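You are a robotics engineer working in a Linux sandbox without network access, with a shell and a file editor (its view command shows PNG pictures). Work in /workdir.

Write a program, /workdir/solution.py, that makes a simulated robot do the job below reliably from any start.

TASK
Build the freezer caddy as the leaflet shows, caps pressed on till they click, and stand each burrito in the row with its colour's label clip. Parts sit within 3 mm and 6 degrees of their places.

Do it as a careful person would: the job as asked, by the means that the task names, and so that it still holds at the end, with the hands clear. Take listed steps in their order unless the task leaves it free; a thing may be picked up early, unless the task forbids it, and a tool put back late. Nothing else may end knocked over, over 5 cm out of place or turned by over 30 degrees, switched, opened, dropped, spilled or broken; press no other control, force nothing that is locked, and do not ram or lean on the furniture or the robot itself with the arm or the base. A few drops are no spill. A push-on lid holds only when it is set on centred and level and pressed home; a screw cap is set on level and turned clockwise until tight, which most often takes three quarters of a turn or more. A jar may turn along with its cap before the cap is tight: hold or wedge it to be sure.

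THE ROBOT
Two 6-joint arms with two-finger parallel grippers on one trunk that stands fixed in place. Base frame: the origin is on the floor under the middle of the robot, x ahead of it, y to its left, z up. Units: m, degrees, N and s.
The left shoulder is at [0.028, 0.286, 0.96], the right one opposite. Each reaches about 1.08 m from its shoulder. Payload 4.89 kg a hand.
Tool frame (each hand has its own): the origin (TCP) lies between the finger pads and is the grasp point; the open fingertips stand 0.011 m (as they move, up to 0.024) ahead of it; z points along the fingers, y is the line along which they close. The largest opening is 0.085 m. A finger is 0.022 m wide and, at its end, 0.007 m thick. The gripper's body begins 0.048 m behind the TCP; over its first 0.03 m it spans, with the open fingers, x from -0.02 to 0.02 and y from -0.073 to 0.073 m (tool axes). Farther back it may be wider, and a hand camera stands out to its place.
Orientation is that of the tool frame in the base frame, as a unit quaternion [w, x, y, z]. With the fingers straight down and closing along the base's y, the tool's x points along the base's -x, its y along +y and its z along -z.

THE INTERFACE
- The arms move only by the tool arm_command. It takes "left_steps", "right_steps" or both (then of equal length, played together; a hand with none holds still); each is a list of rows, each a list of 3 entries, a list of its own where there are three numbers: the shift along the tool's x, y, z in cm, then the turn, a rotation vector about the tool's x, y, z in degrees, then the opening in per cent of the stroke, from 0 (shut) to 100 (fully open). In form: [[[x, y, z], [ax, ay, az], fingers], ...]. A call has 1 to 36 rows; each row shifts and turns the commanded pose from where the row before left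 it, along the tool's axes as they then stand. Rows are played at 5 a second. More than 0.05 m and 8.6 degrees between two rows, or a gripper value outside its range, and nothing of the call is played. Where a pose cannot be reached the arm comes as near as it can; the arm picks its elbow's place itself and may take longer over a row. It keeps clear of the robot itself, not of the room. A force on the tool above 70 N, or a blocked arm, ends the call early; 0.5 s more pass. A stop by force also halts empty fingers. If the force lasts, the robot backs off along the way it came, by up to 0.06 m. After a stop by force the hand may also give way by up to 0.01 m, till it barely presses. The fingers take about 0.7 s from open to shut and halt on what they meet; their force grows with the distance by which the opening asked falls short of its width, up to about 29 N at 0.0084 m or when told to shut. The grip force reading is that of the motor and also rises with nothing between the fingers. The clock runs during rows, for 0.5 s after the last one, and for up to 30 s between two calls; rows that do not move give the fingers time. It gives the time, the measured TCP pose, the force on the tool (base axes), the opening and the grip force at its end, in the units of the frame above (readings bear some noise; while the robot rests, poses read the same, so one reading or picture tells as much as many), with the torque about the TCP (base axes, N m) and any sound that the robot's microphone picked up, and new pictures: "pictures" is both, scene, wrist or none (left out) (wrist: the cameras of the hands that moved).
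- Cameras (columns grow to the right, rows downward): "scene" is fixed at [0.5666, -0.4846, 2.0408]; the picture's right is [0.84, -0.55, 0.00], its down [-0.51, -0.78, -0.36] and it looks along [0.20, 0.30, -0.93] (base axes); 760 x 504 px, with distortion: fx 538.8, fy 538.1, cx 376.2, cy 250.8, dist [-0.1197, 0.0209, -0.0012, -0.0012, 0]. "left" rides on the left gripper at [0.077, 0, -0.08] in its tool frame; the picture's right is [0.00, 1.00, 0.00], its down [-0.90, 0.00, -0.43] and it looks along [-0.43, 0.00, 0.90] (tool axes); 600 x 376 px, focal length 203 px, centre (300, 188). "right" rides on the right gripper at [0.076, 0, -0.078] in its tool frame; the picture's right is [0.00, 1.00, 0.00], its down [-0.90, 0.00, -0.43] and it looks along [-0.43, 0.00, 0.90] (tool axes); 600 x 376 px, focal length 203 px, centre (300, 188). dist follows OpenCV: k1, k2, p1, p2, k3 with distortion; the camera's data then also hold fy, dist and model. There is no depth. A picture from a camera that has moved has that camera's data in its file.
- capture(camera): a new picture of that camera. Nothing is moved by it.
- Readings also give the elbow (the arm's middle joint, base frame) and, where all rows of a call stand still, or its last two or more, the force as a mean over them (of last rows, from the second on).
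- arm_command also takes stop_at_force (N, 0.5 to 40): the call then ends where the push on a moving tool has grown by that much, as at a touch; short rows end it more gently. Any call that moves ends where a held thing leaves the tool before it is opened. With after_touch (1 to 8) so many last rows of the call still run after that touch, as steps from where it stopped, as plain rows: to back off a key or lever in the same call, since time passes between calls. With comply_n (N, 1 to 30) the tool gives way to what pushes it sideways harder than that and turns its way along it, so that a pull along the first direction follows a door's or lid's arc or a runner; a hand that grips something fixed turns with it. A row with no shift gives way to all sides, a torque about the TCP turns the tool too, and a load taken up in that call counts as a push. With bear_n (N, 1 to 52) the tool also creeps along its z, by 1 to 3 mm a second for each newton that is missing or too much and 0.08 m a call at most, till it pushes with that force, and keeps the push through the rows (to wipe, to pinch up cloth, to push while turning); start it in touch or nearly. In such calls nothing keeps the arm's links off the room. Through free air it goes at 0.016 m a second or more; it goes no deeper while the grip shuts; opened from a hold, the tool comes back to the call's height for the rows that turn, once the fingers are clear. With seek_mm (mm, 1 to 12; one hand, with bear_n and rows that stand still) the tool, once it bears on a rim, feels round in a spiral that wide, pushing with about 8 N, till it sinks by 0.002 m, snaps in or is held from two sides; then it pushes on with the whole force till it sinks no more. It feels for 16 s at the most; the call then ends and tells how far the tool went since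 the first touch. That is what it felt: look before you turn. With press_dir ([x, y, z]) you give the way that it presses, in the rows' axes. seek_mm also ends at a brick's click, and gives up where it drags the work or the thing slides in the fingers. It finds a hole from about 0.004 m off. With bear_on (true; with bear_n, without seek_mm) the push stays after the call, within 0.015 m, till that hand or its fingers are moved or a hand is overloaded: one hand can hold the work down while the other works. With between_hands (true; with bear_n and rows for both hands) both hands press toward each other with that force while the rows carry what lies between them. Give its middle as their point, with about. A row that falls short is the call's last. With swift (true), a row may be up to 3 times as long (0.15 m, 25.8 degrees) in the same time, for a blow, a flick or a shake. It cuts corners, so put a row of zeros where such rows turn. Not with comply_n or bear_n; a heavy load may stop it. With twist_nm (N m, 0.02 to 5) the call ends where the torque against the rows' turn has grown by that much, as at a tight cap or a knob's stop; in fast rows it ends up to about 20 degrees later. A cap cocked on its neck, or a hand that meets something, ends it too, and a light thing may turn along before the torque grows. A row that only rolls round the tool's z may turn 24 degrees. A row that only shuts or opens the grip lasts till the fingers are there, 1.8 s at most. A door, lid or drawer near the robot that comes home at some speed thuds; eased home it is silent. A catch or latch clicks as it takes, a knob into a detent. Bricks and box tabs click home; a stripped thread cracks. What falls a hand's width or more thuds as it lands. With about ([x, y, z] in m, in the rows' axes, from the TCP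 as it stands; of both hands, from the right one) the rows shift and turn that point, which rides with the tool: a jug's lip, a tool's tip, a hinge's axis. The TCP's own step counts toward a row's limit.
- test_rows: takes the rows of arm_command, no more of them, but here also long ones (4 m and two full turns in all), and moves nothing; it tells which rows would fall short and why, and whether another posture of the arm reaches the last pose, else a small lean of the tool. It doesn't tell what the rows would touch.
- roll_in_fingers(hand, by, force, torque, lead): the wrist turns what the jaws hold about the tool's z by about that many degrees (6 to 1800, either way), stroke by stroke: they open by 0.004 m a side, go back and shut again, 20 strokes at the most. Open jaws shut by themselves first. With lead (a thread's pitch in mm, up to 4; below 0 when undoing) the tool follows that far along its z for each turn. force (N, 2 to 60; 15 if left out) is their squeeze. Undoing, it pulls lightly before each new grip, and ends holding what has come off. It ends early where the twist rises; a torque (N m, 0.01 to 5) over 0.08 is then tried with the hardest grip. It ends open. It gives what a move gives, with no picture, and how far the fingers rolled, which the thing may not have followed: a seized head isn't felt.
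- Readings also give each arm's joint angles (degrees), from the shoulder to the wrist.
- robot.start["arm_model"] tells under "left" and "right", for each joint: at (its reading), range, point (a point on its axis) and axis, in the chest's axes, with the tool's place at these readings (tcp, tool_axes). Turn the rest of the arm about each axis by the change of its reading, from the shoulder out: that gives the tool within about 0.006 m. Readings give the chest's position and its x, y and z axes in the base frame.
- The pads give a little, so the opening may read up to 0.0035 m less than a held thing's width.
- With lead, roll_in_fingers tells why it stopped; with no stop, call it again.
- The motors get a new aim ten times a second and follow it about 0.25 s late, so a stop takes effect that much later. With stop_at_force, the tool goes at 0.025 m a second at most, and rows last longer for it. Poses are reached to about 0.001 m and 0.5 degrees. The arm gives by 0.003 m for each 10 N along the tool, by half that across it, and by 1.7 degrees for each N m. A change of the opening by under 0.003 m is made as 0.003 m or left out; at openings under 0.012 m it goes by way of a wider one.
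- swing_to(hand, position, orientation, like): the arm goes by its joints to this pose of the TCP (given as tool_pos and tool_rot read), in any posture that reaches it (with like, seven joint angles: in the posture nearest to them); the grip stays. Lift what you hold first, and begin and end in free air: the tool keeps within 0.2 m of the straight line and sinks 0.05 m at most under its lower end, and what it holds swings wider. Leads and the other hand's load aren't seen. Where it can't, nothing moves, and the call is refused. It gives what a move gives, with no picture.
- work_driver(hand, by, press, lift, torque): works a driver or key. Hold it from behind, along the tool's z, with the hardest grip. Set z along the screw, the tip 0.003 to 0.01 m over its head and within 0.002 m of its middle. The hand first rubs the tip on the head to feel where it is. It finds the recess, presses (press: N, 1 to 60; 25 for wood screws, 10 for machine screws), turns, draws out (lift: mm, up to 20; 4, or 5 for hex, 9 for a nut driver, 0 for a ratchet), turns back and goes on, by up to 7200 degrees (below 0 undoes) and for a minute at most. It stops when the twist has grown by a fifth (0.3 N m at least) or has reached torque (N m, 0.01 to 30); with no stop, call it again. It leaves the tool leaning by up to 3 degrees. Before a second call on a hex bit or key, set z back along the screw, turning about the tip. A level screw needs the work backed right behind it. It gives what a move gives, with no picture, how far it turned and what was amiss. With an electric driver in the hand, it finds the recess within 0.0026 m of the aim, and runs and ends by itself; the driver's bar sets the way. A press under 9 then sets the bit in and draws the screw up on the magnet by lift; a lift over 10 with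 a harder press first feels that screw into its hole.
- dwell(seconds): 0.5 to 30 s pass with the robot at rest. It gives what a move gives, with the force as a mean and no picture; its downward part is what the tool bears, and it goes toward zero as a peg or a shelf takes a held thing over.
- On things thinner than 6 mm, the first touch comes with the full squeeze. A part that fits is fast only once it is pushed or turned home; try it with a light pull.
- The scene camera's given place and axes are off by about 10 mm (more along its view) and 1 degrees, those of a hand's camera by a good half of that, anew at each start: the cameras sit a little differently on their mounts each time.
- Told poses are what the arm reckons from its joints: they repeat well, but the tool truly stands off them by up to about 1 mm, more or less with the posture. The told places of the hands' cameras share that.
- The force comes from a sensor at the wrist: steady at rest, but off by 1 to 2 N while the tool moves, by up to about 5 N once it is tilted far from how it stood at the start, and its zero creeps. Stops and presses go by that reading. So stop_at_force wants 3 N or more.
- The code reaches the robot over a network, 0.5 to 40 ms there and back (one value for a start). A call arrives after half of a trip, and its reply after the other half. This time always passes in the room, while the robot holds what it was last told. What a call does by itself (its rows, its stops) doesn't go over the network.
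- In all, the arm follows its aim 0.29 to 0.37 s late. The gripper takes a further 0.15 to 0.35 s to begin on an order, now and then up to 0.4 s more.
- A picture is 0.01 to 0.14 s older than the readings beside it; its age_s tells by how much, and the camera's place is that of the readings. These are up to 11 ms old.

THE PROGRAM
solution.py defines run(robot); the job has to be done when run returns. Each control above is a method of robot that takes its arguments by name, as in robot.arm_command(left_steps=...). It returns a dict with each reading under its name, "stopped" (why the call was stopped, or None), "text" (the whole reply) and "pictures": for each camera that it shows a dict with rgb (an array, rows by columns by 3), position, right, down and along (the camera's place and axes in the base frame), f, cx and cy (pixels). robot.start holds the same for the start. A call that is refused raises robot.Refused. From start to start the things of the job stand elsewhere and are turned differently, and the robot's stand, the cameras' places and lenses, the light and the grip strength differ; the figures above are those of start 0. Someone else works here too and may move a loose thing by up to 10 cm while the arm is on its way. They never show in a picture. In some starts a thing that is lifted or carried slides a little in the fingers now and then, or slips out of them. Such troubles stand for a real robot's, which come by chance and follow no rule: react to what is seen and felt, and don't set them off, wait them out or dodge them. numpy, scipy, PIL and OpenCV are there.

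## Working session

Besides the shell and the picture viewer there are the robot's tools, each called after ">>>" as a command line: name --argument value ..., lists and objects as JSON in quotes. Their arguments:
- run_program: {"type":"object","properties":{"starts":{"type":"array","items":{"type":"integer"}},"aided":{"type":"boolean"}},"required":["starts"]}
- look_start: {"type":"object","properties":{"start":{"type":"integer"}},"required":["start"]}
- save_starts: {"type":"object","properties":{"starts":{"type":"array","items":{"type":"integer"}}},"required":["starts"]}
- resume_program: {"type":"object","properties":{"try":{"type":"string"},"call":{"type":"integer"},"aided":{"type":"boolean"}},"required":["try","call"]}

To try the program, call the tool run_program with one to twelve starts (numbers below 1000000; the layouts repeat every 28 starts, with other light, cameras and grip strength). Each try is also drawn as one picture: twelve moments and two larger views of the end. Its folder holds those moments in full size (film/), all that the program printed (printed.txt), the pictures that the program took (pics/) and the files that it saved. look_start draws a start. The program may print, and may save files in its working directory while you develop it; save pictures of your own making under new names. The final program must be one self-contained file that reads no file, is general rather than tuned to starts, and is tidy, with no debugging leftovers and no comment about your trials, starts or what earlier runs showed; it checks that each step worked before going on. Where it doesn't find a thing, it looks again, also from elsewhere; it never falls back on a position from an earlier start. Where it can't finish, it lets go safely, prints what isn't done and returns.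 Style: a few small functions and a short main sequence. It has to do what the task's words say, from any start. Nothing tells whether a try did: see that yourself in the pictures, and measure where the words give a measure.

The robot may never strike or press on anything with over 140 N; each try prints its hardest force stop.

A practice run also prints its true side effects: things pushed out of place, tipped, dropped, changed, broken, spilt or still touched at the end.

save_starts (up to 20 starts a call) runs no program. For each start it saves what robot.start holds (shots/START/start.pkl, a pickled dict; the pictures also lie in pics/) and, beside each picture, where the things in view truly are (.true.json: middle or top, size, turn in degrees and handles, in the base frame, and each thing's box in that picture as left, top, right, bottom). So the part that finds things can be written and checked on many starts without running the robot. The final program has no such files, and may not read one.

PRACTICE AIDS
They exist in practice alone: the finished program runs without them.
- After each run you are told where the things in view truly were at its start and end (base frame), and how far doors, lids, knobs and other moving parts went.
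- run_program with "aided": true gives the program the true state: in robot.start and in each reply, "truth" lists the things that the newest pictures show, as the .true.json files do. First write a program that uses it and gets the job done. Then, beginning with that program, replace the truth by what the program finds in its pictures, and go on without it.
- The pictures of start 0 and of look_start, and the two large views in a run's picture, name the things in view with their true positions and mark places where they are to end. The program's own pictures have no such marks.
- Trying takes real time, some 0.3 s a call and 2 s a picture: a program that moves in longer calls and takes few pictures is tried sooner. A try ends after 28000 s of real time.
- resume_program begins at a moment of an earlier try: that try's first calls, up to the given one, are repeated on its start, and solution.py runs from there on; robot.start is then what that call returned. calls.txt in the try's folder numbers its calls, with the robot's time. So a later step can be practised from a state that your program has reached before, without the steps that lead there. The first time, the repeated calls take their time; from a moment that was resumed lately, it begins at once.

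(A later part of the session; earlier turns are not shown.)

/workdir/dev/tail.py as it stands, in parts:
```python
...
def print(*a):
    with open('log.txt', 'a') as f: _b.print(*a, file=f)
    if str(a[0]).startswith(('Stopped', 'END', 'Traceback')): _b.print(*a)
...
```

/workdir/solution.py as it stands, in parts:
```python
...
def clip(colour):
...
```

>>> run_program --starts '[170,171,172,176,177]' --aided false

```text
start 170: the program ran to its end; ended at 1397 s after 497 calls; force stops 0; side effects: none; picture: runs/044_start170/film.png
truly, at the start (base frame, m): caddy base middle [0.81, 0.045, 0.951], turned -72.0 degrees; side panel middle [0.723, 0.253, 0.948], turned -72.0 degrees; end panel middle [0.627, 0.222, 0.948], turned -72.0 degrees; short divider middle [0.813, -0.191, 0.948], turned -72.0 degrees; side panel middle [0.77, 0.268, 0.948], turned -72.0 degrees; end panel middle [0.675, 0.238, 0.948], turned -72.0 degrees; short divider middle [0.86, -0.175, 0.948], turned -72.0 degrees; long divider middle [0.908, -0.16, 0.948], turned -72.0 degrees; label clip middle [0.75, -0.308, 0.927], turned -4.0 degrees; frozen burrito middle [0.574, 0.384, 0.931], turned 14.0 degrees; frozen burrito middle [0.646, 0.407, 0.931], turned 19.0 degrees; frozen burrito middle [0.875, 0.395, 0.931], turned 13.0 degrees; label clip middle [0.719, -0.141, 0.927], turned 109.0 degrees; frozen burrito middle [0.825, -0.385, 0.931], turned 13.0 degrees; frozen burrito middle [0.887, -0.345, 0.931], turned -161.0 degrees; frozen burrito middle [1.031, -0.298, 0.931], turned -177.0 degrees
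truly, at the end (base frame, m): caddy base middle [0.81, 0.045, 0.951], turned -72.0 degrees; side panel middle [0.864, 0.062, 0.952], turned -72.0 degrees; end panel middle [0.836, -0.035, 0.952], turned -162.0 degrees; short divider middle [0.802, 0.07, 0.952], turned 18.0 degrees; side panel middle [0.757, 0.027, 0.952], turned -72.0 degrees; end panel middle [0.784, 0.124, 0.952], turned 18.0 degrees; short divider middle [0.819, 0.018, 0.952], turned 18.0 degrees; long divider middle [0.81, 0.044, 0.952], turned -72.0 degrees; label clip middle [0.757, 0.028, 0.983], turned 108.0 degrees; frozen burrito middle [0.801, -0.016, 0.977], turned 18.0 degrees; frozen burrito middle [0.784, 0.034, 0.977], turned -26.0 degrees; frozen burrito middle [0.766, 0.085, 0.977], turned -28.0 degrees; label clip middle [0.864, 0.062, 0.983], turned 108.0 degrees; frozen burrito middle [0.821, 0.108, 0.977], turned 34.0 degrees; frozen burrito middle [0.835, 0.054, 0.977], turned 49.0 degrees; frozen burrito middle [0.855, -0.002, 0.977], turned -27.0 degrees

start 171: the program ran to its end; ended at 1523 s after 546 calls; force stops 0; side effects: none; picture: runs/044_start171/film.png
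truly, at the start (base frame, m): caddy base middle [0.775, 0.08, 0.951], turned -72.0 degrees; side panel middle [0.687, 0.289, 0.948], turned -72.0 degrees; end panel middle [0.592, 0.258, 0.948], turned -72.0 degrees; short divider middle [0.777, -0.155, 0.948], turned -72.0 degrees; side panel middle [0.735, 0.304, 0.948], turned -72.0 degrees; end panel middle [0.64, 0.273, 0.948], turned -72.0 degrees; short divider middle [0.825, -0.14, 0.948], turned -72.0 degrees; long divider middle [0.872, -0.125, 0.948], turned -72.0 degrees; label clip middle [0.665, -0.061, 0.927], turned -144.0 degrees; frozen burrito middle [0.543, 0.403, 0.931], turned 18.0 degrees; frozen burrito middle [0.61, 0.442, 0.931], turned 19.0 degrees; frozen burrito middle [0.746, 0.484, 0.931], turned 3.0 degrees; label clip middle [0.979, -0.184, 0.927], turned -133.0 degrees; frozen burrito middle [0.781, -0.346, 0.931], turned 11.0 degrees; frozen burrito middle [0.852, -0.31, 0.931], turned -161.0 degrees; frozen burrito middle [1.044, -0.238, 0.931], turned -179.0 degrees
truly, at the end (base frame, m): caddy base middle [0.774, 0.081, 0.951], turned -72.0 degrees; side panel middle [0.827, 0.098, 0.952], turned -72.0 degrees; end panel middle [0.799, 0.001, 0.952], turned -162.0 degrees; short divider middle [0.764, 0.108, 0.952], turned 17.0 degrees; side panel middle [0.72, 0.064, 0.952], turned -72.0 degrees; end panel middle [0.748, 0.161, 0.952], turned -162.0 degrees; short divider middle [0.782, 0.055, 0.952], turned 17.0 degrees; long divider middle [0.773, 0.082, 0.952], turned -72.0 degrees; label clip middle [0.72, 0.064, 0.983], turned -73.0 degrees; frozen burrito middle [0.748, 0.072, 0.977], turned -27.0 degrees; frozen burrito middle [0.727, 0.123, 0.977], turned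 -27.0 degrees; frozen burrito middle [0.764, 0.02, 0.977], turned 18.0 degrees; label clip middle [0.827, 0.098, 0.983], turned -73.0 degrees; frozen burrito middle [0.785, 0.141, 0.977], turned 33.0 degrees; frozen burrito middle [0.8, 0.089, 0.977], turned 62.0 degrees; frozen burrito middle [0.817, 0.035, 0.977], turned -28.0 degrees

start 172: the program ran to its end; ended at 1228 s after 455 calls; force stops 0; side effects: none; picture: runs/044_start172/film.png
truly, at the start (base frame, m): caddy base middle [0.775, 0.08, 0.951], turned -72.0 degrees; side panel middle [0.687, 0.288, 0.948], turned -72.0 degrees; end panel middle [0.592, 0.258, 0.948], turned -72.0 degrees; short divider middle [0.777, -0.155, 0.948], turned -72.0 degrees; side panel middle [0.735, 0.304, 0.948], turned -72.0 degrees; end panel middle [0.64, 0.273, 0.948], turned -72.0 degrees; short divider middle [0.825, -0.14, 0.948], turned -72.0 degrees; long divider middle [0.872, -0.125, 0.948], turned -72.0 degrees; label clip middle [0.687, -0.082, 0.927], turned 80.0 degrees; frozen burrito middle [0.541, 0.402, 0.931], turned -2.0 degrees; frozen burrito middle [0.611, 0.442, 0.931], turned 19.0 degrees; frozen burrito middle [0.805, 0.491, 0.931], turned 50.0 degrees; label clip middle [0.969, -0.246, 0.927], turned -42.0 degrees; frozen burrito middle [0.78, -0.333, 0.931], turned 13.0 degrees; frozen burrito middle [0.852, -0.31, 0.931], turned -161.0 degrees; frozen burrito middle [0.928, -0.287, 0.931], turned -152.0 degrees
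truly, at the end (base frame, m): caddy base middle [0.775, 0.08, 0.951], turned -72.0 degrees; side panel middle [0.828, 0.097, 0.952], turned -72.0 degrees; end panel middle [0.8, 0.0, 0.952], turned -162.0 degrees; short divider middle [0.766, 0.107, 0.952], turned 18.0 degrees; side panel middle [0.721, 0.063, 0.952], turned -72.0 degrees; end panel middle [0.749, 0.161, 0.952], turned 18.0 degrees; short divider middle [0.783, 0.054, 0.952], turned 18.0 degrees; long divider middle [0.774, 0.081, 0.952], turned -72.0 degrees; label clip middle [0.721, 0.063, 0.983], turned 108.0 degrees; frozen burrito middle [0.748, 0.072, 0.977], turned -28.0 degrees; frozen burrito middle [0.764, 0.018, 0.977], turned 18.0 degrees; frozen burrito middle [0.732, 0.124, 0.977], turned -42.0 degrees; label clip middle [0.827, 0.099, 0.983], turned 108.0 degrees; frozen burrito middle [0.786, 0.139, 0.977], turned 32.0 degrees; frozen burrito middle [0.801, 0.089, 0.977], turned 62.0 degrees; frozen burrito middle [0.818, 0.036, 0.977], turned 63.0 degrees

start 176: the program ran to its end; ended at 1640 s after 587 calls; force stops 0; side effects: none; picture: runs/044_start176/film.png
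truly, at the start (base frame, m): caddy base middle [0.775, 0.08, 0.951], turned -72.0 degrees; side panel middle [0.687, 0.289, 0.948], turned -72.0 degrees; end panel middle [0.592, 0.258, 0.948], turned -72.0 degrees; short divider middle [0.777, -0.155, 0.948], turned -72.0 degrees; side panel middle [0.735, 0.304, 0.948], turned -72.0 degrees; end panel middle [0.64, 0.273, 0.948], turned -72.0 degrees; short divider middle [0.825, -0.14, 0.948], turned -72.0 degrees; long divider middle [0.872, -0.125, 0.948], turned -72.0 degrees; label clip middle [0.96, -0.055, 0.927], turned -53.0 degrees; frozen burrito middle [0.545, 0.408, 0.931], turned 14.0 degrees; frozen burrito middle [0.61, 0.442, 0.931], turned 19.0 degrees; frozen burrito middle [0.77, 0.445, 0.931], turned 49.0 degrees; label clip middle [0.698, -0.196, 0.927], turned 93.0 degrees; frozen burrito middle [0.78, -0.333, 0.931], turned 13.0 degrees; frozen burrito middle [0.852, -0.31, 0.931], turned -161.0 degrees; frozen burrito middle [0.991, -0.245, 0.931], turned -139.0 degrees
truly, at the end (base frame, m): caddy base middle [0.774, 0.08, 0.951], turned -73.0 degrees; side panel middle [0.828, 0.097, 0.952], turned -73.0 degrees; end panel middle [0.8, -0.001, 0.952], turned -163.0 degrees; short divider middle [0.766, 0.107, 0.952], turned 18.0 degrees; side panel middle [0.721, 0.063, 0.952], turned -73.0 degrees; end panel middle [0.749, 0.16, 0.952], turned 17.0 degrees; short divider middle [0.783, 0.053, 0.952], turned 18.0 degrees; long divider middle [0.774, 0.08, 0.952], turned -73.0 degrees; label clip middle [0.72, 0.063, 0.983], turned 107.0 degrees; frozen burrito middle [0.748, 0.069, 0.977], turned -27.0 degrees; frozen burrito middle [0.763, 0.016, 0.977], turned 18.0 degrees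; frozen burrito middle [0.729, 0.124, 0.977], turned -29.0 degrees; label clip middle [0.828, 0.095, 0.983], turned 107.0 degrees; frozen burrito middle [0.786, 0.14, 0.977], turned 32.0 degrees; frozen burrito middle [0.8, 0.088, 0.977], turned 61.0 degrees; frozen burrito middle [0.817, 0.036, 0.977], turned 62.0 degrees

start 177: the program ran to its end; ended at 1208 s after 447 calls; force stops 0; side effects: none; picture: runs/044_start177/film.png
truly, at the start (base frame, m): caddy base middle [0.846, -0.061, 0.951], turned -72.0 degrees; side panel middle [0.758, 0.147, 0.948], turned -72.0 degrees; end panel middle [0.663, 0.117, 0.948], turned -72.0 degrees; short divider middle [0.859, -0.302, 0.948], turned -64.0 degrees; side panel middle [0.806, 0.162, 0.948], turned -72.0 degrees; end panel middle [0.71, 0.132, 0.948], turned -72.0 degrees; short divider middle [0.904, -0.28, 0.948], turned -64.0 degrees; long divider middle [0.949, -0.258, 0.948], turned -64.0 degrees; label clip middle [0.786, -0.376, 0.927], turned -87.0 degrees; frozen burrito middle [0.609, 0.278, 0.931], turned 14.0 degrees; frozen burrito middle [0.681, 0.301, 0.931], turned 19.0 degrees; frozen burrito middle [0.828, 0.357, 0.931], turned 28.0 degrees; label clip middle [0.781, -0.203, 0.927], turned 150.0 degrees; frozen burrito middle [0.85, -0.474, 0.931], turned 13.0 degrees; frozen burrito middle [0.923, -0.451, 0.931], turned -161.0 degrees; frozen burrito middle [1.092, -0.388, 0.931], turned -141.0 degrees
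truly, at the end (base frame, m): caddy base middle [0.847, -0.058, 0.951], turned -72.0 degrees; side panel middle [0.9, -0.041, 0.952], turned -72.0 degrees; end panel middle [0.821, 0.022, 0.952], turned -162.0 degrees; short divider middle [0.838, -0.032, 0.952], turned 18.0 degrees; side panel middle [0.793, -0.075, 0.952], turned -72.0 degrees; end panel middle [0.872, -0.138, 0.952], turned -162.0 degrees; short divider middle [0.856, -0.085, 0.952], turned 18.0 degrees; long divider middle [0.847, -0.059, 0.952], turned 108.0 degrees; label clip middle [0.794, -0.075, 0.983], turned -72.0 degrees; frozen burrito middle [0.84, -0.12, 0.977], turned -69.0 degrees; frozen burrito middle [0.821, -0.067, 0.977], turned -28.0 degrees; frozen burrito middle [0.805, -0.015, 0.977], turned -27.0 degrees; label clip middle [0.901, -0.04, 0.983], turned 108.0 degrees; frozen burrito middle [0.856, 0.004, 0.977], turned 17.0 degrees; frozen burrito middle [0.874, -0.049, 0.977], turned 61.0 degrees; frozen burrito middle [0.891, -0.102, 0.977], turned 46.0 degrees
```

```bash
cd /workdir; for s in 170 171 172 176 177; do echo "== $s"; cat runs/044_start$s/printed.txt | head -20; ls runs/044_start$s/film | tail -3; done
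```

```text
== 170
09_1110s.png
10_1239s.png
11_1397s.png
== 171
09_1199s.png
10_1330s.png
11_1523s.png
== 172
09_923s.png
10_1081s.png
11_1228s.png
== 176
09_1238s.png
10_1453s.png
11_1640s.png
== 177
09_892s.png
10_1053s.png
11_1208s.png
```

View /workdir/runs/044_start176/film.png

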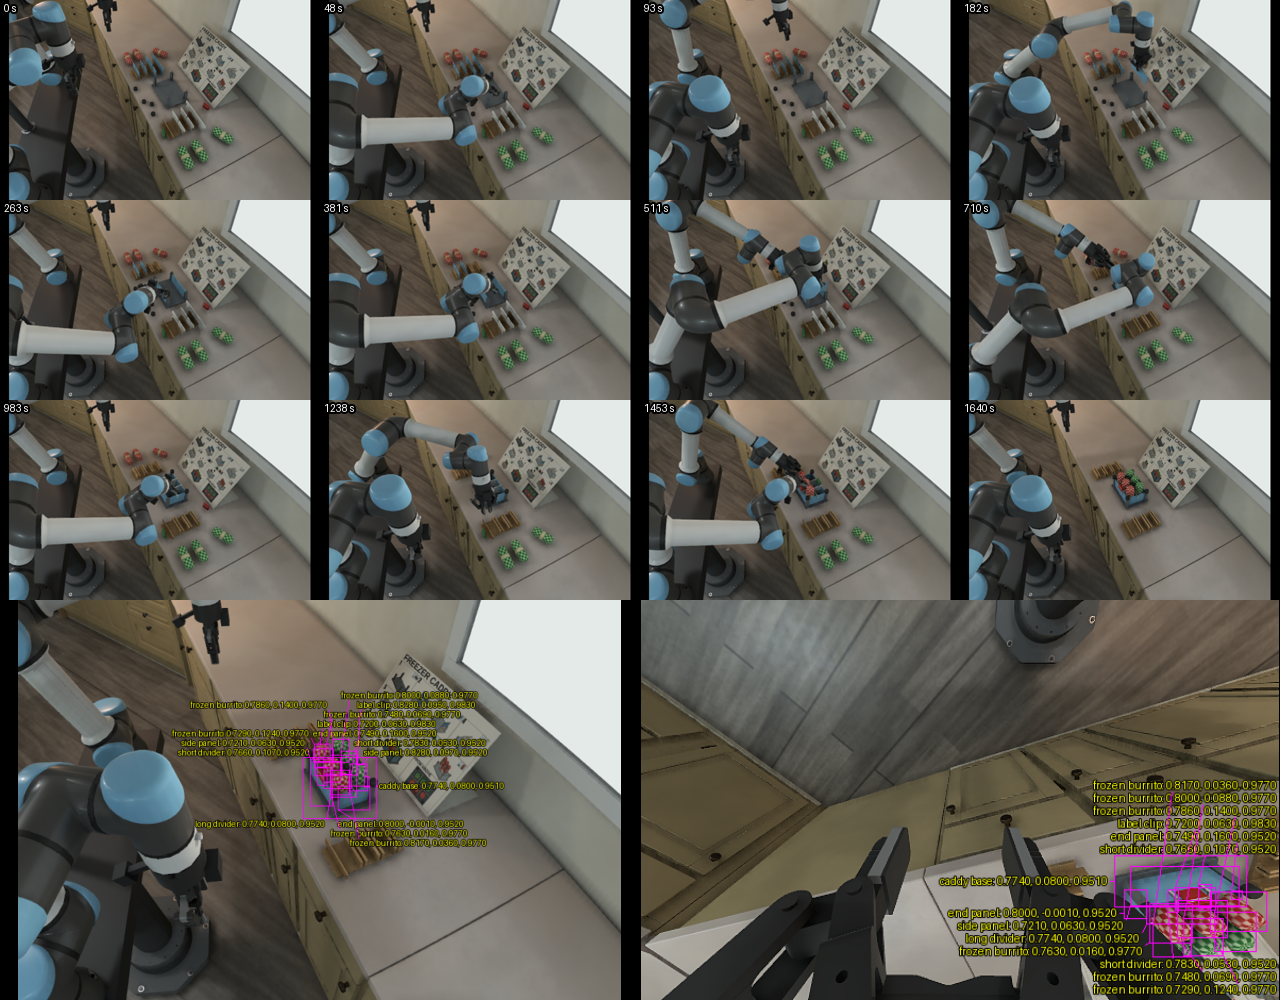

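```bash
cd /workdir && ls runs/044_start170 && ls runs/044_start170/pics | tail -6 && tail -5 runs/044_start170/calls.txt && ls dev
```

```text
calls.txt
film
film.png
pics
printed.txt
solution.py
537_left.json
537_left.png
546_right.json
546_right.png
547_left.json
547_left.png
493 1380.0 s capture
494 1380.0 s capture
495 1385.4 s arm_command
496 1393.3 s arm_command
497 1397.0 s arm_command
ba.py
cal.pkl
cal3.pkl
collect.py
e1.py
e2.py
e3.py
e4.py
e5.py
ed.py
ev.py
k2.py
kin.py
lib0.py
lint.py
log.sh
m1.py
m2.py
m3.py
m4.py
m5.py
meas.py
mont.py
o1.txt
o2.txt
odd.sh
off.py
par3.pkl
rec.py
replay.py
st.py
t1.py
t10.py
t100.py
t101.py
t102.py
t103.py
t104.py
t105.py
t106.py
t107.py
t108.py
t109.py
t11.py
t110.py
t111.py
t12.py
t13.py
t14.py
t15.py
t16.py
t17.py
t18.py
t19.py
t2.py
t20.py
t21.py
t22.py
t23.py
t24.py
t25.py
t26.py
t27.py
t28.py
t29.py
t3.py
t30.py
t31.py
t32.py
t33.py
t34.py
t35.py
t36.py
t37.py
t38.py
t39.py
t4.py
t40.py
t41.py
t42.py
t43.py
t44.py
t45.py
t46.py
t47.py
t5.py
t50.py
t51.py
t52.py
t53.py
t54.py
t55.py
t56.py
t57.py
t58.py
t59.py
t6.py
t60.py
t61.py
t62.py
t63.py
t64.py
t65.py
t66.py
t67.py
t68.py
t7.py
t70.py
t71.py
t72.py
t73.py
t74.py
t75.py
t76.py
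t77.py
t78.py
t79.py
t8.py
t80.py
t81.py
t82.py
t83.py
t84.py
t85.py
t86.py
t87.py
t88.py
t89.py
t9.py
t90.py
t91.py
t92.py
t93.py
t94.py
t95.py
t96.py
t97.py
t98.py
t99.py
tail.py
world0.pkl
world11.pkl
world14.pkl
world15.pkl
world18.pkl
world19.pkl
world22.pkl
world23.pkl
world26.pkl
world3.pkl
world9.pkl
x1.py
```

```bash
cd /workdir && cat > dev/ends.py <<'EOF'
"""Montage of the last hand-camera pictures of runs, centred on the caddy."""
import sys, glob, json, cv2, numpy as np
rows=[]
for run in sys.argv[2:]:
    pics=sorted(glob.glob(f'/workdir/runs/{run}/pics/*.png'), key=lambda p:int(p.split('/')[-1].split('_')[0]))
    tiles=[]
    for p in pics[-4:]+[sorted(glob.glob(f'/workdir/runs/{run}/film/*.png'))[-1]]:
        im=cv2.imread(p); hsv=cv2.cvtColor(im,cv2.COLOR_BGR2HSV)
        m=((hsv[...,0]>45)&(hsv[...,0]<80)&(hsv[...,1]>110)&(hsv[...,2]>50))|(((hsv[...,0]<4)|(hsv[...,0]>172))&(hsv[...,1]>150)&(hsv[...,2]>80))
        ys,xs=np.nonzero(m)
        cx,cy=(int(np.median(xs)),int(np.median(ys))) if len(xs) else (im.shape[1]//2,im.shape[0]//2)
        h=100 if 'film' not in p else 70
        t=cv2.getRectSubPix(im,(2*h,2*h),(cx,cy+10))
        t=cv2.resize(t,(330,330),interpolation=cv2.INTER_CUBIC)
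        t=np.clip(255*(t/255.)**0.7,0,255).astype(np.uint8)
        cv2.putText(t,run+' '+p.split('/')[-1],(4,14),0,0.45,(0,255,255),1)
        tiles.append(t)
    rows.append(np.hstack(tiles))
cv2.imwrite(sys.argv[1],np.vstack(rows))
EOF
python dev/ends.py v/ends044.png 044_start170 044_start171 044_start172 044_start176 044_start177; sed -n 1540,1664p solution.py
```

```text
    Tells whether there is a way."""
    others = [thing for thing in bench.loose_parts() if thing is not part]
    fixed = bench.without(part, *others)
    claims = [claim(hold.arm, [hold.tool, hold.away], hold.grasp.opening, part.shape, [shift(z=20) @ part.pose])
              for hold in feasible(pickups(part, bench.arms, fixed, part.shape.skews), fixed)]
    plan = not claims and haul(part, bench.site, bench.arms, fixed)
    if plan:
        claims = [claim(plan.arm, [motion @ plan.tool for motion in [STILL, *plan.motions]], 0, part.shape, plan.poses)]
    options = {tuple(thing for thing in others if clearance(space, [thing]) < 5): space for space in claims[::-1]}
    if plan and () in options:
        return drag(bench, part, plan)
    return bool(options) and (any(set_aside(bench, thing, claimed=options[blocking])
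                                  for blocking in sorted(options, key=len)[:6] for thing in blocking)
                              or drag(bench, part, haul(part, bench.site, bench.arms, bench.without(part))))


def rearrange(bench, parts, goal):
    """Make it easier to bring one of these parts to goal: by another grasp, by more room round it or by a drag.

    Failing that, the fingers are allowed a tighter fit."""
    ways = (hand_over, set_aside) if parts[0].shape in PANELS else (set_aside, hand_over)
    lying = [part for part in parts if not part.holder]
    if not (any(way(bench, part, goal) for way in ways for part in parts)
            or any(make_room(bench, part) for part in lying)):
        if not lying or lying[0].brush >= 4:
            raise Trouble(f"the {parts[0].shape.name} is out of reach")
        for part in lying:
            part.brush += 2


def easiest(bench, parts, goal):
    """The one of these like parts that is best taken straight to goal, and the holds for that, if there are any."""
    shape = parts[0].shape
    for skews in ((0,), shape.skews):
        plans = {part: direct(shape, pickups(part, bench.arms, bench.without(part), skews), goal,
                              bench.without(part), shape.drops) for part in parts}
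        part = min(filter(plans.get, parts), key=lambda part: total_cost(plans[part]), default=None)
        if part:
            return part, plans[part]
    return None, None


def advance(bench, shape, goal):
    """Put a part of this shape into its place, or else where that can be done next."""
    for part in bench.loads():
        if part.shape is not shape and not set_aside(bench, part):
            raise Trouble(f"there is no room to put down the {part.shape.name}")
    target, loose = bench.base.pose @ goal, bench.loose(shape)
    parts = bench.loads() or [part for part in loose if part.askew] or loose
    if not parts:
        raise Trouble(f"no {shape.name} is in sight")
    part, holds = easiest(bench, parts, target)
    if not holds:
        rearrange(bench, parts, target)
    elif total_cost(holds) < FAIR or not set_aside(bench, part, target, FAIR):
        take(bench, holds[0], part)
        insert(bench, holds[1], part, goal)


def recover(bench, side):
    """After trouble: feel what the hands still hold, lift them clear and look over everything again.

    A part other than a panel is then put down, to be grasped afresh."""
    for arm in bench.arms:
        for part in bench.held_by(arm):
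            arm.sag = part.shape.sag * 2
            if not arm.still_holds():
                bench.things.remove(part)
        if bench.held_by(arm) or bench.margin(arm, arm.pose) < 8:
            arm.follow([shift(z=60) @ arm.pose], step=5, stop_at_force=8)
    views = look_round(bench, AROUND_BASE + OVER_COUNTER, side)
    relocate(bench, views)
    found = update(bench, views, anyhow=True)
    for thing in found:
        views += look_round(bench, CLOSE_UP, side, (inv(bench.site) @ thing.pose)[:3, 3])
    update(bench, views, anyhow=True, doubted=found)
    for part in bench.loads():
        if part.shape not in PANELS:
            set_aside(bench, part)


def install(bench, shape, goal):
    """Work at one step until its part is in place."""
    trouble, sides = None, [0, 35, -30, 15, 50, -15, 0]
    for _ in range(40):
        try:
            if trouble:
                recover(bench, sides.pop(0))
            if not bench.filled(goal):
                advance(bench, shape, goal)
            if bench.filled(goal):
                return
            trouble = None
        except Trouble as error:
            trouble = None if isinstance(error, Misplanned) else error
            if not sides:
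                break
    raise trouble or Trouble(f"the {shape.name} is out of reach")


def withdraw(bench):
    """Put down whatever is still in hand and move the arms clear."""
    for part in bench.loads():
        with suppress(Trouble):
            set_aside(bench, part)
    for arm in bench.arms:
        with suppress(Trouble):
            for part in bench.held_by(arm):
                arm.follow([shift(z=-300) @ arm.pose], step=4, stop_at_force=5)
                arm.grip(arm.grasp.opening)
                part.attach(None)
                arm.follow([arm.pose @ shift(z=-60)], step=10)
            bench.stand_by(arm)


def run(robot):
    bench = Bench(robot)
    try:
        survey(bench)
        for shape, goal in STEPS:
            install(bench, shape, goal)
    except Trouble as trouble:
        print(f"Stopped, as {trouble}. Not in place: {', '.join(shape.name for shape, _ in bench.missing())}.")
    withdraw(bench)
```

View /workdir/v/ends044.png

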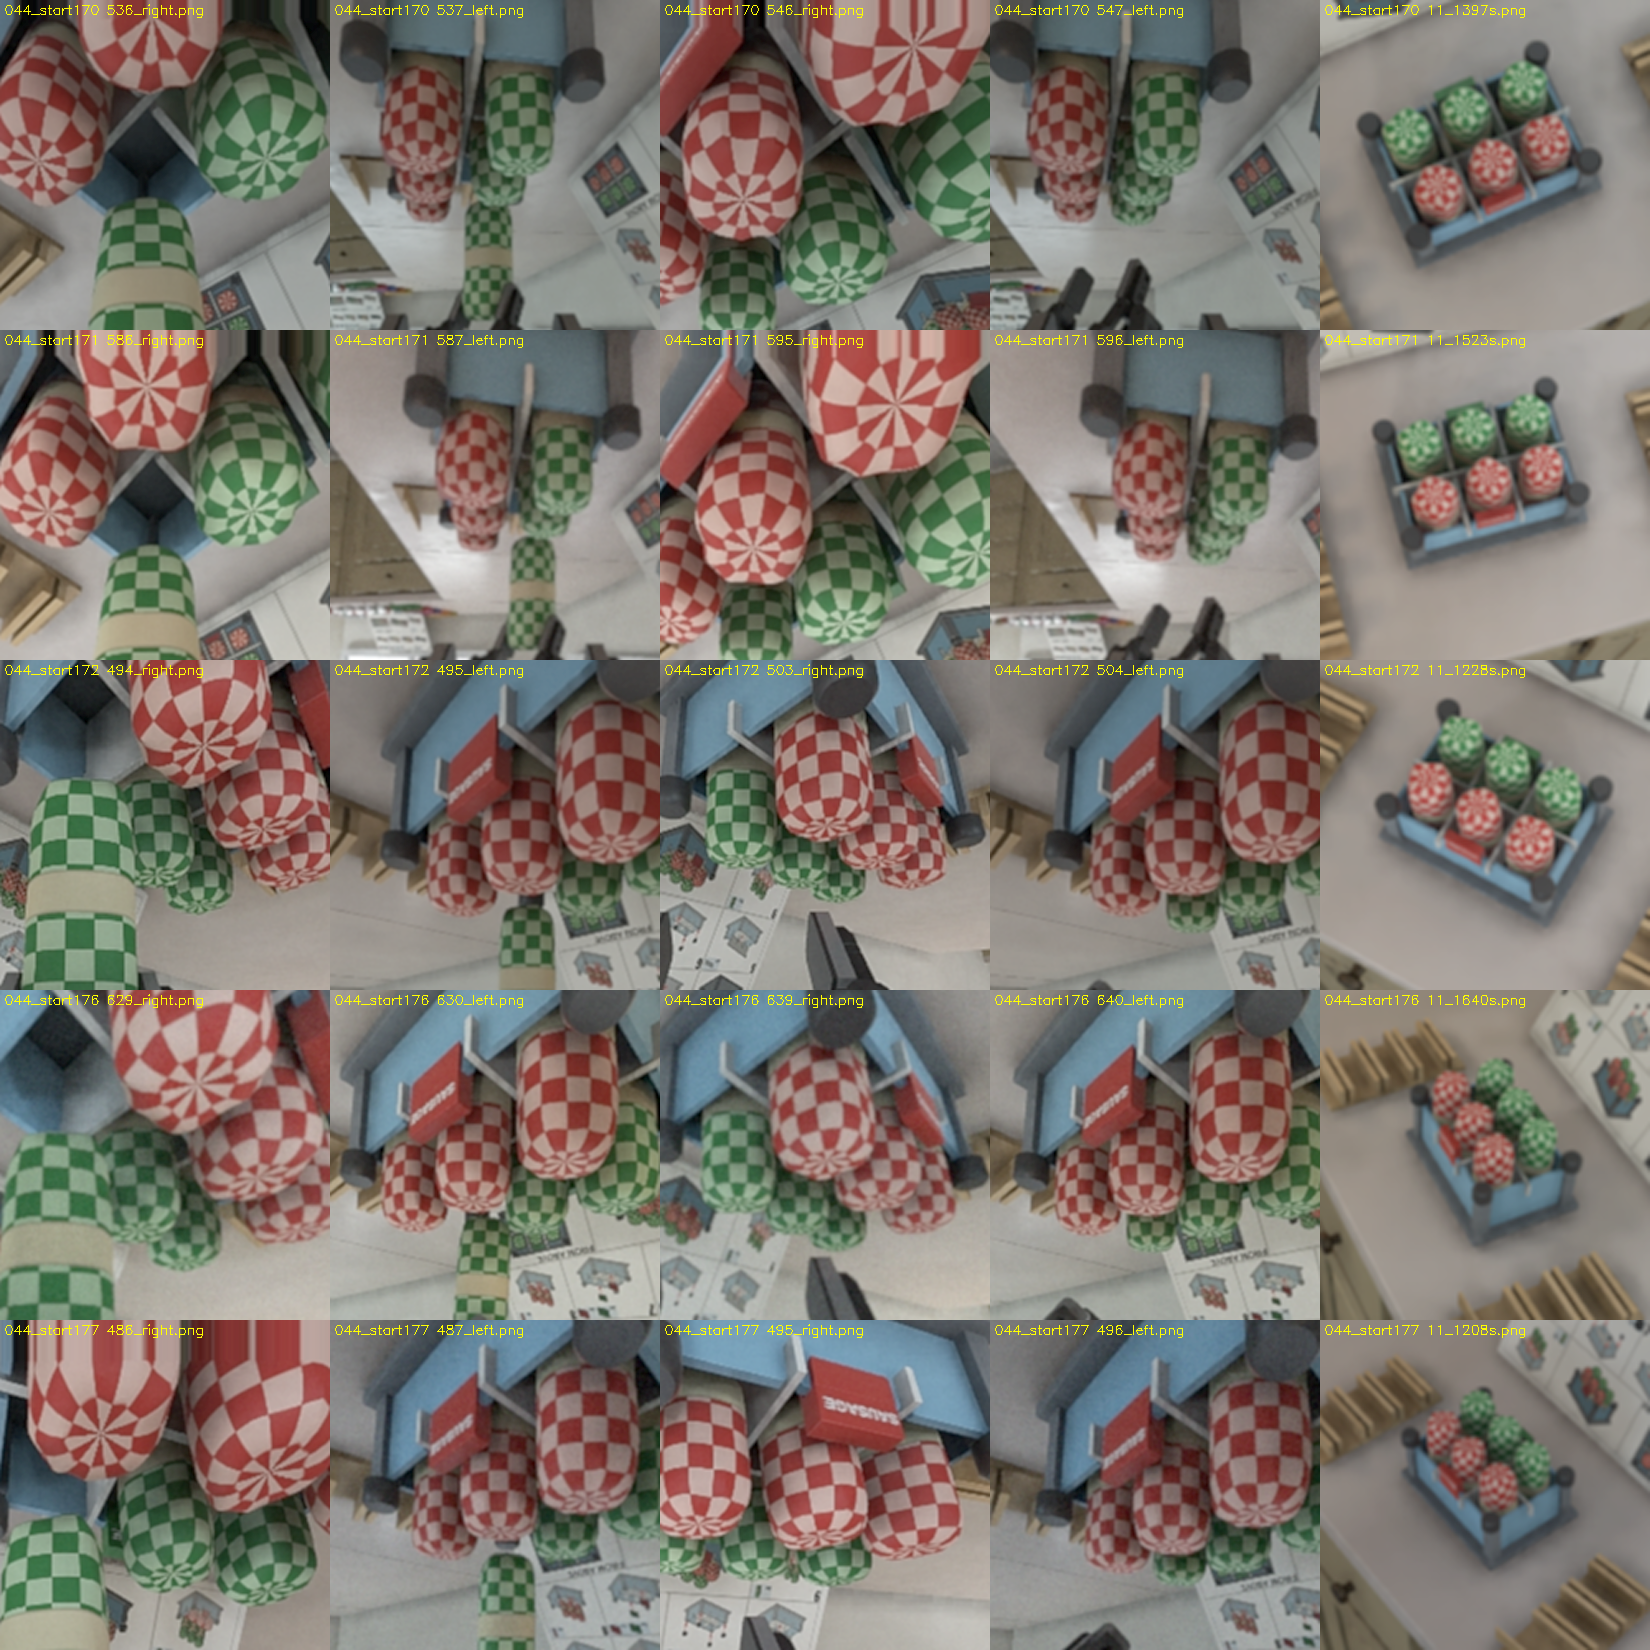

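>>> run_program --starts '[178,179,180,191,192]' --aided false

```text
start 178: the program ran to its end; ended at 1211 s after 475 calls; force stops 0; side effects: none; picture: runs/045_start178/film.png
truly, at the start (base frame, m): caddy base middle [0.81, -0.026, 0.951], turned -72.0 degrees; side panel middle [0.723, 0.182, 0.948], turned -72.0 degrees; end panel middle [0.627, 0.152, 0.948], turned -72.0 degrees; short divider middle [0.813, -0.261, 0.948], turned -72.0 degrees; side panel middle [0.77, 0.198, 0.948], turned -72.0 degrees; end panel middle [0.675, 0.167, 0.948], turned -72.0 degrees; short divider middle [0.86, -0.246, 0.948], turned -72.0 degrees; long divider middle [0.908, -0.231, 0.948], turned -72.0 degrees; label clip middle [0.664, -0.087, 0.927], turned -99.0 degrees; frozen burrito middle [0.573, 0.313, 0.931], turned 14.0 degrees; frozen burrito middle [0.646, 0.336, 0.931], turned 19.0 degrees; frozen burrito middle [0.871, 0.345, 0.931], turned 44.0 degrees; label clip middle [0.928, -0.143, 0.927], turned -94.0 degrees; frozen burrito middle [0.822, -0.451, 0.931], turned 11.0 degrees; frozen burrito middle [0.887, -0.416, 0.931], turned -161.0 degrees; frozen burrito middle [1.023, -0.338, 0.931], turned -129.0 degrees
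truly, at the end (base frame, m): caddy base middle [0.81, -0.026, 0.951], turned -72.0 degrees; side panel middle [0.863, -0.009, 0.952], turned -72.0 degrees; end panel middle [0.835, -0.106, 0.952], turned -162.0 degrees; short divider middle [0.801, 0.001, 0.952], turned 18.0 degrees; side panel middle [0.757, -0.043, 0.952], turned -72.0 degrees; end panel middle [0.784, 0.054, 0.952], turned 18.0 degrees; short divider middle [0.818, -0.053, 0.952], turned 18.0 degrees; long divider middle [0.809, -0.026, 0.952], turned 107.0 degrees; label clip middle [0.756, -0.042, 0.983], turned -72.0 degrees; frozen burrito middle [0.799, -0.091, 0.977], turned 15.0 degrees; frozen burrito middle [0.783, -0.035, 0.977], turned -27.0 degrees; frozen burrito middle [0.769, 0.017, 0.977], turned -43.0 degrees; label clip middle [0.864, -0.011, 0.983], turned 108.0 degrees; frozen burrito middle [0.822, 0.035, 0.977], turned 18.0 degrees; frozen burrito middle [0.837, -0.019, 0.977], turned 62.0 degrees; frozen burrito middle [0.856, -0.068, 0.977], turned 93.0 degrees

start 179: the program ran to its end; ended at 1175 s after 451 calls; force stops 0; side effects: none; picture: runs/045_start179/film.png
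truly, at the start (base frame, m): caddy base middle [0.846, -0.061, 0.951], turned -72.0 degrees; side panel middle [0.758, 0.147, 0.948], turned -72.0 degrees; end panel middle [0.663, 0.117, 0.948], turned -72.0 degrees; short divider middle [0.848, -0.297, 0.948], turned -72.0 degrees; side panel middle [0.806, 0.162, 0.948], turned -72.0 degrees; end panel middle [0.71, 0.132, 0.948], turned -72.0 degrees; short divider middle [0.896, -0.281, 0.948], turned -72.0 degrees; long divider middle [0.943, -0.266, 0.948], turned -72.0 degrees; label clip middle [0.712, -0.225, 0.927], turned -52.0 degrees; frozen burrito middle [0.609, 0.278, 0.931], turned 14.0 degrees; frozen burrito middle [0.869, 0.299, 0.931], turned 57.0 degrees; frozen burrito middle [0.739, 0.357, 0.931], turned 27.0 degrees; label clip middle [0.802, -0.215, 0.927], turned 172.0 degrees; frozen burrito middle [0.85, -0.474, 0.931], turned 13.0 degrees; frozen burrito middle [0.935, -0.461, 0.931], turned -158.0 degrees; frozen burrito middle [1.141, -0.379, 0.931], turned -125.0 degrees
truly, at the end (base frame, m): caddy base middle [0.845, -0.061, 0.951], turned -72.0 degrees; side panel middle [0.899, -0.043, 0.952], turned -72.0 degrees; end panel middle [0.82, 0.019, 0.952], turned -162.0 degrees; short divider middle [0.837, -0.034, 0.952], turned 18.0 degrees; side panel middle [0.792, -0.078, 0.952], turned -72.0 degrees; end panel middle [0.871, -0.141, 0.952], turned -162.0 degrees; short divider middle [0.854, -0.088, 0.952], turned 18.0 degrees; long divider middle [0.845, -0.061, 0.952], turned 108.0 degrees; label clip middle [0.792, -0.078, 0.983], turned -73.0 degrees; frozen burrito middle [0.832, -0.127, 0.977], turned -77.0 degrees; frozen burrito middle [0.801, -0.018, 0.977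], turned -87.0 degrees; frozen burrito middle [0.821, -0.07, 0.977], turned -28.0 degrees; label clip middle [0.899, -0.042, 0.983], turned 108.0 degrees; frozen burrito middle [0.872, -0.052, 0.977], turned 63.0 degrees; frozen burrito middle [0.855, 0.001, 0.977], turned 33.0 degrees; frozen burrito middle [0.887, -0.105, 0.977], turned 90.0 degrees

start 180: the program ran to its end; ended at 1362 s after 488 calls; force stops 0; side effects: none; picture: runs/045_start180/film.png
truly, at the start (base frame, m): caddy base middle [0.846, -0.061, 0.951], turned -72.0 degrees; side panel middle [0.758, 0.147, 0.948], turned -72.0 degrees; end panel middle [0.663, 0.116, 0.948], turned -72.0 degrees; short divider middle [0.848, -0.297, 0.948], turned -72.0 degrees; side panel middle [0.806, 0.162, 0.948], turned -72.0 degrees; end panel middle [0.71, 0.132, 0.948], turned -72.0 degrees; short divider middle [0.896, -0.282, 0.948], turned -72.0 degrees; long divider middle [0.943, -0.266, 0.948], turned -72.0 degrees; label clip middle [0.742, -0.257, 0.927], turned -80.0 degrees; frozen burrito middle [0.609, 0.278, 0.931], turned 14.0 degrees; frozen burrito middle [0.661, 0.329, 0.931], turned 32.0 degrees; frozen burrito middle [0.873, 0.383, 0.931], turned 3.0 degrees; label clip middle [0.784, -0.193, 0.927], turned 152.0 degrees; frozen burrito middle [0.847, -0.479, 0.931], turned 9.0 degrees; frozen burrito middle [0.923, -0.451, 0.931], turned -161.0 degrees; frozen burrito middle [1.066, -0.388, 0.931], turned -137.0 degrees
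truly, at the end (base frame, m): caddy base middle [0.845, -0.062, 0.951], turned -73.0 degrees; side panel middle [0.899, -0.044, 0.952], turned -73.0 degrees; end panel middle [0.82, 0.018, 0.952], turned -163.0 degrees; short divider middle [0.836, -0.034, 0.952], turned 17.0 degrees; side panel middle [0.791, -0.078, 0.952], turned -73.0 degrees; end panel middle [0.87, -0.141, 0.952], turned -163.0 degrees; short divider middle [0.853, -0.088, 0.952], turned 17.0 degrees; long divider middle [0.844, -0.061, 0.952], turned 107.0 degrees; label clip middle [0.791, -0.079, 0.983], turned -73.0 degrees; frozen burrito middle [0.801, -0.017, 0.977], turned -43.0 degrees; frozen burrito middle [0.819, -0.069, 0.977], turned -22.0 degrees; frozen burrito middle [0.838, -0.124, 0.977], turned -72.0 degrees; label clip middle [0.899, -0.044, 0.983], turned 107.0 degrees; frozen burrito middle [0.87, -0.056, 0.977], turned 48.0 degrees; frozen burrito middle [0.855, 0.001, 0.977], turned 32.0 degrees; frozen burrito middle [0.889, -0.108, 0.977], turned 59.0 degrees

start 191: the program ran to its end; ended at 1330 s after 507 calls; force stops 0; side effects: none; picture: runs/045_start191/film.png
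truly, at the start (base frame, m): caddy base middle [0.81, 0.045, 0.951], turned -72.0 degrees; side panel middle [0.723, 0.253, 0.948], turned -72.0 degrees; end panel middle [0.627, 0.222, 0.948], turned -72.0 degrees; short divider middle [0.813, -0.191, 0.948], turned -72.0 degrees; side panel middle [0.77, 0.268, 0.948], turned -72.0 degrees; end panel middle [0.675, 0.238, 0.948], turned -72.0 degrees; short divider middle [0.86, -0.175, 0.948], turned -72.0 degrees; long divider middle [0.908, -0.16, 0.948], turned -72.0 degrees; label clip middle [0.693, -0.1, 0.915], turned -87.0 degrees; frozen burrito middle [0.575, 0.373, 0.931], turned 11.0 degrees; frozen burrito middle [0.646, 0.407, 0.931], turned 19.0 degrees; frozen burrito middle [0.771, 0.416, 0.931], turned 53.0 degrees; label clip middle [1.018, -0.233, 0.927], turned 37.0 degrees; frozen burrito middle [0.825, -0.393, 0.931], turned 4.0 degrees; frozen burrito middle [0.887, -0.345, 0.931], turned -161.0 degrees; frozen burrito middle [0.96, -0.322, 0.931], turned -158.0 degrees
truly, at the end (base frame, m): caddy base middle [0.81, 0.045, 0.951], turned -72.0 degrees; side panel middle [0.864, 0.061, 0.952], turned -72.0 degrees; end panel middle [0.835, -0.036, 0.952], turned -162.0 degrees; short divider middle [0.801, 0.071, 0.952], turned 18.0 degrees; side panel middle [0.756, 0.027, 0.952], turned -72.0 degrees; end panel middle [0.784, 0.125, 0.952], turned 18.0 degrees; short divider middle [0.818, 0.018, 0.952], turned 18.0 degrees; long divider middle [0.809, 0.044, 0.952], turned -72.0 degrees; label clip middle [0.756, 0.028, 0.983], turned -72.0 degrees; frozen burrito middle [0.783, 0.037, 0.977], turned -28.0 degrees; frozen burrito middle [0.801, -0.017, 0.977], turned 17.0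 degrees; frozen burrito middle [0.767, 0.087, 0.977], turned -42.0 degrees; label clip middle [0.864, 0.061, 0.983], turned -73.0 degrees; frozen burrito middle [0.823, 0.105, 0.977], turned 32.0 degrees; frozen burrito middle [0.837, 0.054, 0.977], turned 63.0 degrees; frozen burrito middle [0.854, 0.001, 0.977], turned 63.0 degrees

start 192: the program ran to its end; ended at 1433 s after 525 calls; force stops 0; side effects: none; picture: runs/045_start192/film.png
truly, at the start (base frame, m): caddy base middle [0.81, 0.045, 0.951], turned -72.0 degrees; side panel middle [0.723, 0.253, 0.948], turned -72.0 degrees; end panel middle [0.627, 0.223, 0.948], turned -72.0 degrees; short divider middle [0.813, -0.191, 0.948], turned -72.0 degrees; side panel middle [0.77, 0.268, 0.948], turned -72.0 degrees; end panel middle [0.675, 0.238, 0.948], turned -72.0 degrees; short divider middle [0.86, -0.175, 0.948], turned -72.0 degrees; long divider middle [0.908, -0.16, 0.948], turned -72.0 degrees; label clip middle [0.659, -0.097, 0.927], turned 79.0 degrees; frozen burrito middle [0.573, 0.384, 0.931], turned 14.0 degrees; frozen burrito middle [0.646, 0.407, 0.931], turned 19.0 degrees; frozen burrito middle [0.807, 0.483, 0.931], turned 27.0 degrees; label clip middle [0.65, -0.034, 0.927], turned 19.0 degrees; frozen burrito middle [0.815, -0.368, 0.931], turned 13.0 degrees; frozen burrito middle [0.887, -0.345, 0.931], turned -161.0 degrees; frozen burrito middle [1.044, -0.238, 0.931], turned -154.0 degrees
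truly, at the end (base frame, m): caddy base middle [0.81, 0.045, 0.951], turned -72.0 degrees; side panel middle [0.863, 0.063, 0.952], turned -72.0 degrees; end panel middle [0.836, -0.034, 0.952], turned -162.0 degrees; short divider middle [0.802, 0.073, 0.952], turned 18.0 degrees; side panel middle [0.757, 0.029, 0.952], turned -72.0 degrees; end panel middle [0.785, 0.126, 0.952], turned 18.0 degrees; short divider middle [0.819, 0.019, 0.952], turned 18.0 degrees; long divider middle [0.811, 0.046, 0.952], turned -72.0 degrees; label clip middle [0.756, 0.029, 0.983], turned 108.0 degrees; frozen burrito middle [0.783, 0.038, 0.977], turned -27.0 degrees; frozen burrito middle [0.767, 0.089, 0.977], turned -43.0 degrees; frozen burrito middle [0.8, -0.018, 0.977], turned 17.0 degrees; label clip middle [0.864, 0.062, 0.983], turned -72.0 degrees; frozen burrito middle [0.824, 0.106, 0.977], turned 35.0 degrees; frozen burrito middle [0.837, 0.054, 0.977], turned 64.0 degrees; frozen burrito middle [0.854, 0.001, 0.977], turned 63.0 degrees
```

```bash
cd /workdir; for s in 178 179 180 191 192; do echo "== $s"; cat runs/045_start$s/printed.txt | head; cmp runs/045_start$s/solution.py solution.py; done
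python dev/ends.py v/ends045.png 045_start178 045_start179 045_start180 045_start191 045_start192
cat > dev/ends.txt <<'EOF'
170 b 0.81 0.045 -72|s 0.864 0.062|e 0.836 -0.035|d 0.802 0.07|s 0.757 0.027|e 0.784 0.124|d 0.819 0.018|l 0.81 0.044|c 0.757 0.028|u 0.801 -0.016|u 0.784 0.034|u 0.766 0.085|c 0.864 0.062|u 0.821 0.108|u 0.835 0.054|u 0.855 -0.002
171 b 0.774 0.081 -72|s 0.827 0.098|e 0.799 0.001|d 0.764 0.108|s 0.72 0.064|e 0.748 0.161|d 0.782 0.055|l 0.773 0.082|c 0.72 0.064|u 0.748 0.072|u 0.727 0.123|u 0.764 0.02|c 0.827 0.098|u 0.785 0.141|u 0.8 0.089|u 0.817 0.035
172 b 0.775 0.08 -72|s 0.828 0.097|e 0.8 0.0|d 0.766 0.107|s 0.721 0.063|e 0.749 0.161|d 0.783 0.054|l 0.774 0.081|c 0.721 0.063|u 0.748 0.072|u 0.764 0.018|u 0.732 0.124|c 0.827 0.099|u 0.786 0.139|u 0.801 0.089|u 0.818 0.036
176 b 0.774 0.08 -72.6|s 0.828 0.097|e 0.8 -0.001|d 0.766 0.107|s 0.721 0.063|e 0.749 0.16|d 0.783 0.053|l 0.774 0.08|c 0.72 0.063|u 0.748 0.069|u 0.763 0.016|u 0.729 0.124|c 0.828 0.095|u 0.786 0.14|u 0.8 0.088|u 0.817 0.036
177 b 0.847 -0.058 -72|s 0.9 -0.041|e 0.821 0.022|d 0.838 -0.032|s 0.793 -0.075|e 0.872 -0.138|d 0.856 -0.085|l 0.847 -0.059|c 0.794 -0.075|u 0.84 -0.12|u 0.821 -0.067|u 0.805 -0.015|c 0.901 -0.04|u 0.856 0.004|u 0.874 -0.049|u 0.891 -0.102
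178 b 0.81 -0.026 -72|s 0.863 -0.009|e 0.835 -0.106|d 0.801 0.001|s 0.757 -0.043|e 0.784 0.054|d 0.818 -0.053|l 0.809 -0.026|c 0.756 -0.042|u 0.799 -0.091|u 0.783 -0.035|u 0.769 0.017|c 0.864 -0.011|u 0.822 0.035|u 0.837 -0.019|u 0.856 -0.068
179 b 0.845 -0.061 -72|s 0.899 -0.043|e 0.82 0.019|d 0.837 -0.034|s 0.792 -0.078|e 0.871 -0.141|d 0.854 -0.088|l 0.845 -0.061|c 0.792 -0.078|u 0.832 -0.127|u 0.801 -0.018|u 0.821 -0.07|c 0.899 -0.042|u 0.872 -0.052|u 0.855 0.001|u 0.887 -0.105
180 b 0.845 -0.062 -72.6|s 0.899 -0.044|e 0.82 0.018|d 0.836 -0.034|s 0.791 -0.078|e 0.87 -0.141|d 0.853 -0.088|l 0.844 -0.061|c 0.791 -0.079|u 0.801 -0.017|u 0.819 -0.069|u 0.838 -0.124|c 0.899 -0.044|u 0.87 -0.056|u 0.855 0.001|u 0.889 -0.108
191 b 0.81 0.045 -72|s 0.864 0.061|e 0.835 -0.036|d 0.801 0.071|s 0.756 0.027|e 0.784 0.125|d 0.818 0.018|l 0.809 0.044|c 0.756 0.028|u 0.783 0.037|u 0.801 -0.017|u 0.767 0.087|c 0.864 0.061|u 0.823 0.105|u 0.837 0.054|u 0.854 0.001
192 b 0.81 0.045 -72|s 0.863 0.063|e 0.836 -0.034|d 0.802 0.073|s 0.757 0.029|e 0.785 0.126|d 0.819 0.019|l 0.811 0.046|c 0.756 0.029|u 0.783 0.038|u 0.767 0.089|u 0.8 -0.018|c 0.864 0.062|u 0.824 0.106|u 0.837 0.054|u 0.854 0.001
EOF
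cat > dev/endm.py <<'EOF'
import numpy as np
P={'s':[(0,56),(0,-56)],'e':[(84,0),(-84,0)],'d':[(28,0),(-28,0)],'l':[(0,0)],'c':[(0,56),(0,-56)],'u':[(x,y) for x in(-56,0,56) for y in(-28,28)]}
for line in open('/workdir/dev/ends.txt'):
    it=line.strip().split('|'); s,_,x,y,a=it[0].split(); a=np.radians(float(a)); R=np.array([[np.cos(a),-np.sin(a)],[np.sin(a),np.cos(a)]])
    out={}
    for t in it[1:]:
        k,px,py=t.split(); p=(np.array([float(px)-float(x),float(py)-float(y)])*1000)@R
        d=min((p-np.array(q) for q in P[k]),key=np.linalg.norm); out.setdefault(k,[]).append(d)
    print(s,'kit max %.1f'%max(np.linalg.norm(d) for k in 'sedlc' for d in out[k]),'burritos',' '.join('(%+.1f,%+.1f)'%tuple(d) for d in out['u']), 'max %.1f'%max(np.linalg.norm(d) for d in out['u']))
EOF
python dev/endm.py
```

```text
== 178
== 179
== 180
== 191
== 192
170 kit max 1.8 burritos (-0.8,+0.6) (+2.4,-0.1) (+4.4,-1.5) (-0.5,+1.9) (-0.8,-1.4) (+2.6,+0.3) max 4.6
171 kit max 1.4 burritos (+0.5,+0.5) (+1.5,-3.7) (-1.1,-0.4) (+2.3,+1.0) (+0.4,-0.8) (+1.0,-1.3) max 4.0
172 kit max 2.1 burritos (-0.7,-0.2) (-0.4,-1.6) (+0.9,+0.7) (+3.3,+0.7) (-0.5,-0.5) (-0.9,-0.7) max 3.4
176 kit max 1.8 burritos (+2.7,-0.1) (+1.8,-1.6) (+0.6,-1.8) (+2.3,+1.4) (+0.1,-0.8) (-1.2,-0.1) max 2.7
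177 kit max 1.0 burritos (+0.8,+2.2) (+0.5,+0.5) (+2.1,+1.3) (-0.2,-0.3) (-0.2,+0.5) (-0.6,+0.2) max 2.5
178 kit max 2.4 burritos (+2.4,-2.5) (+0.2,-0.5) (+2.4,+2.3) (+1.7,+2.3) (+1.7,-0.2) (-1.8,+2.8) max 3.5
179 kit max 1.8 burritos (+2.8,-4.8) (+1.5,-0.6) (+1.1,+2.4) (-0.2,+0.5) (+0.1,+0.7) (-1.2,-1.7) max 5.5
180 kit max 1.4 burritos (-0.1,-0.5) (-1.1,+1.1) (+1.1,+2.8) (+1.8,-2.3) (-1.1,+0.4) (+1.1,+0.2) max 3.0
191 kit max 1.5 burritos (-0.7,-0.2) (+0.2,+0.3) (+2.8,+0.1) (+3.0,+2.9) (-0.2,+0.5) (-0.6,+0.2) max 4.1
192 kit max 1.5 burritos (-1.7,+0.2) (+0.9,+0.7) (+0.8,-1.0) (+2.3,+4.2) (-0.2,+0.5) (-0.6,+0.2) max 4.8
```

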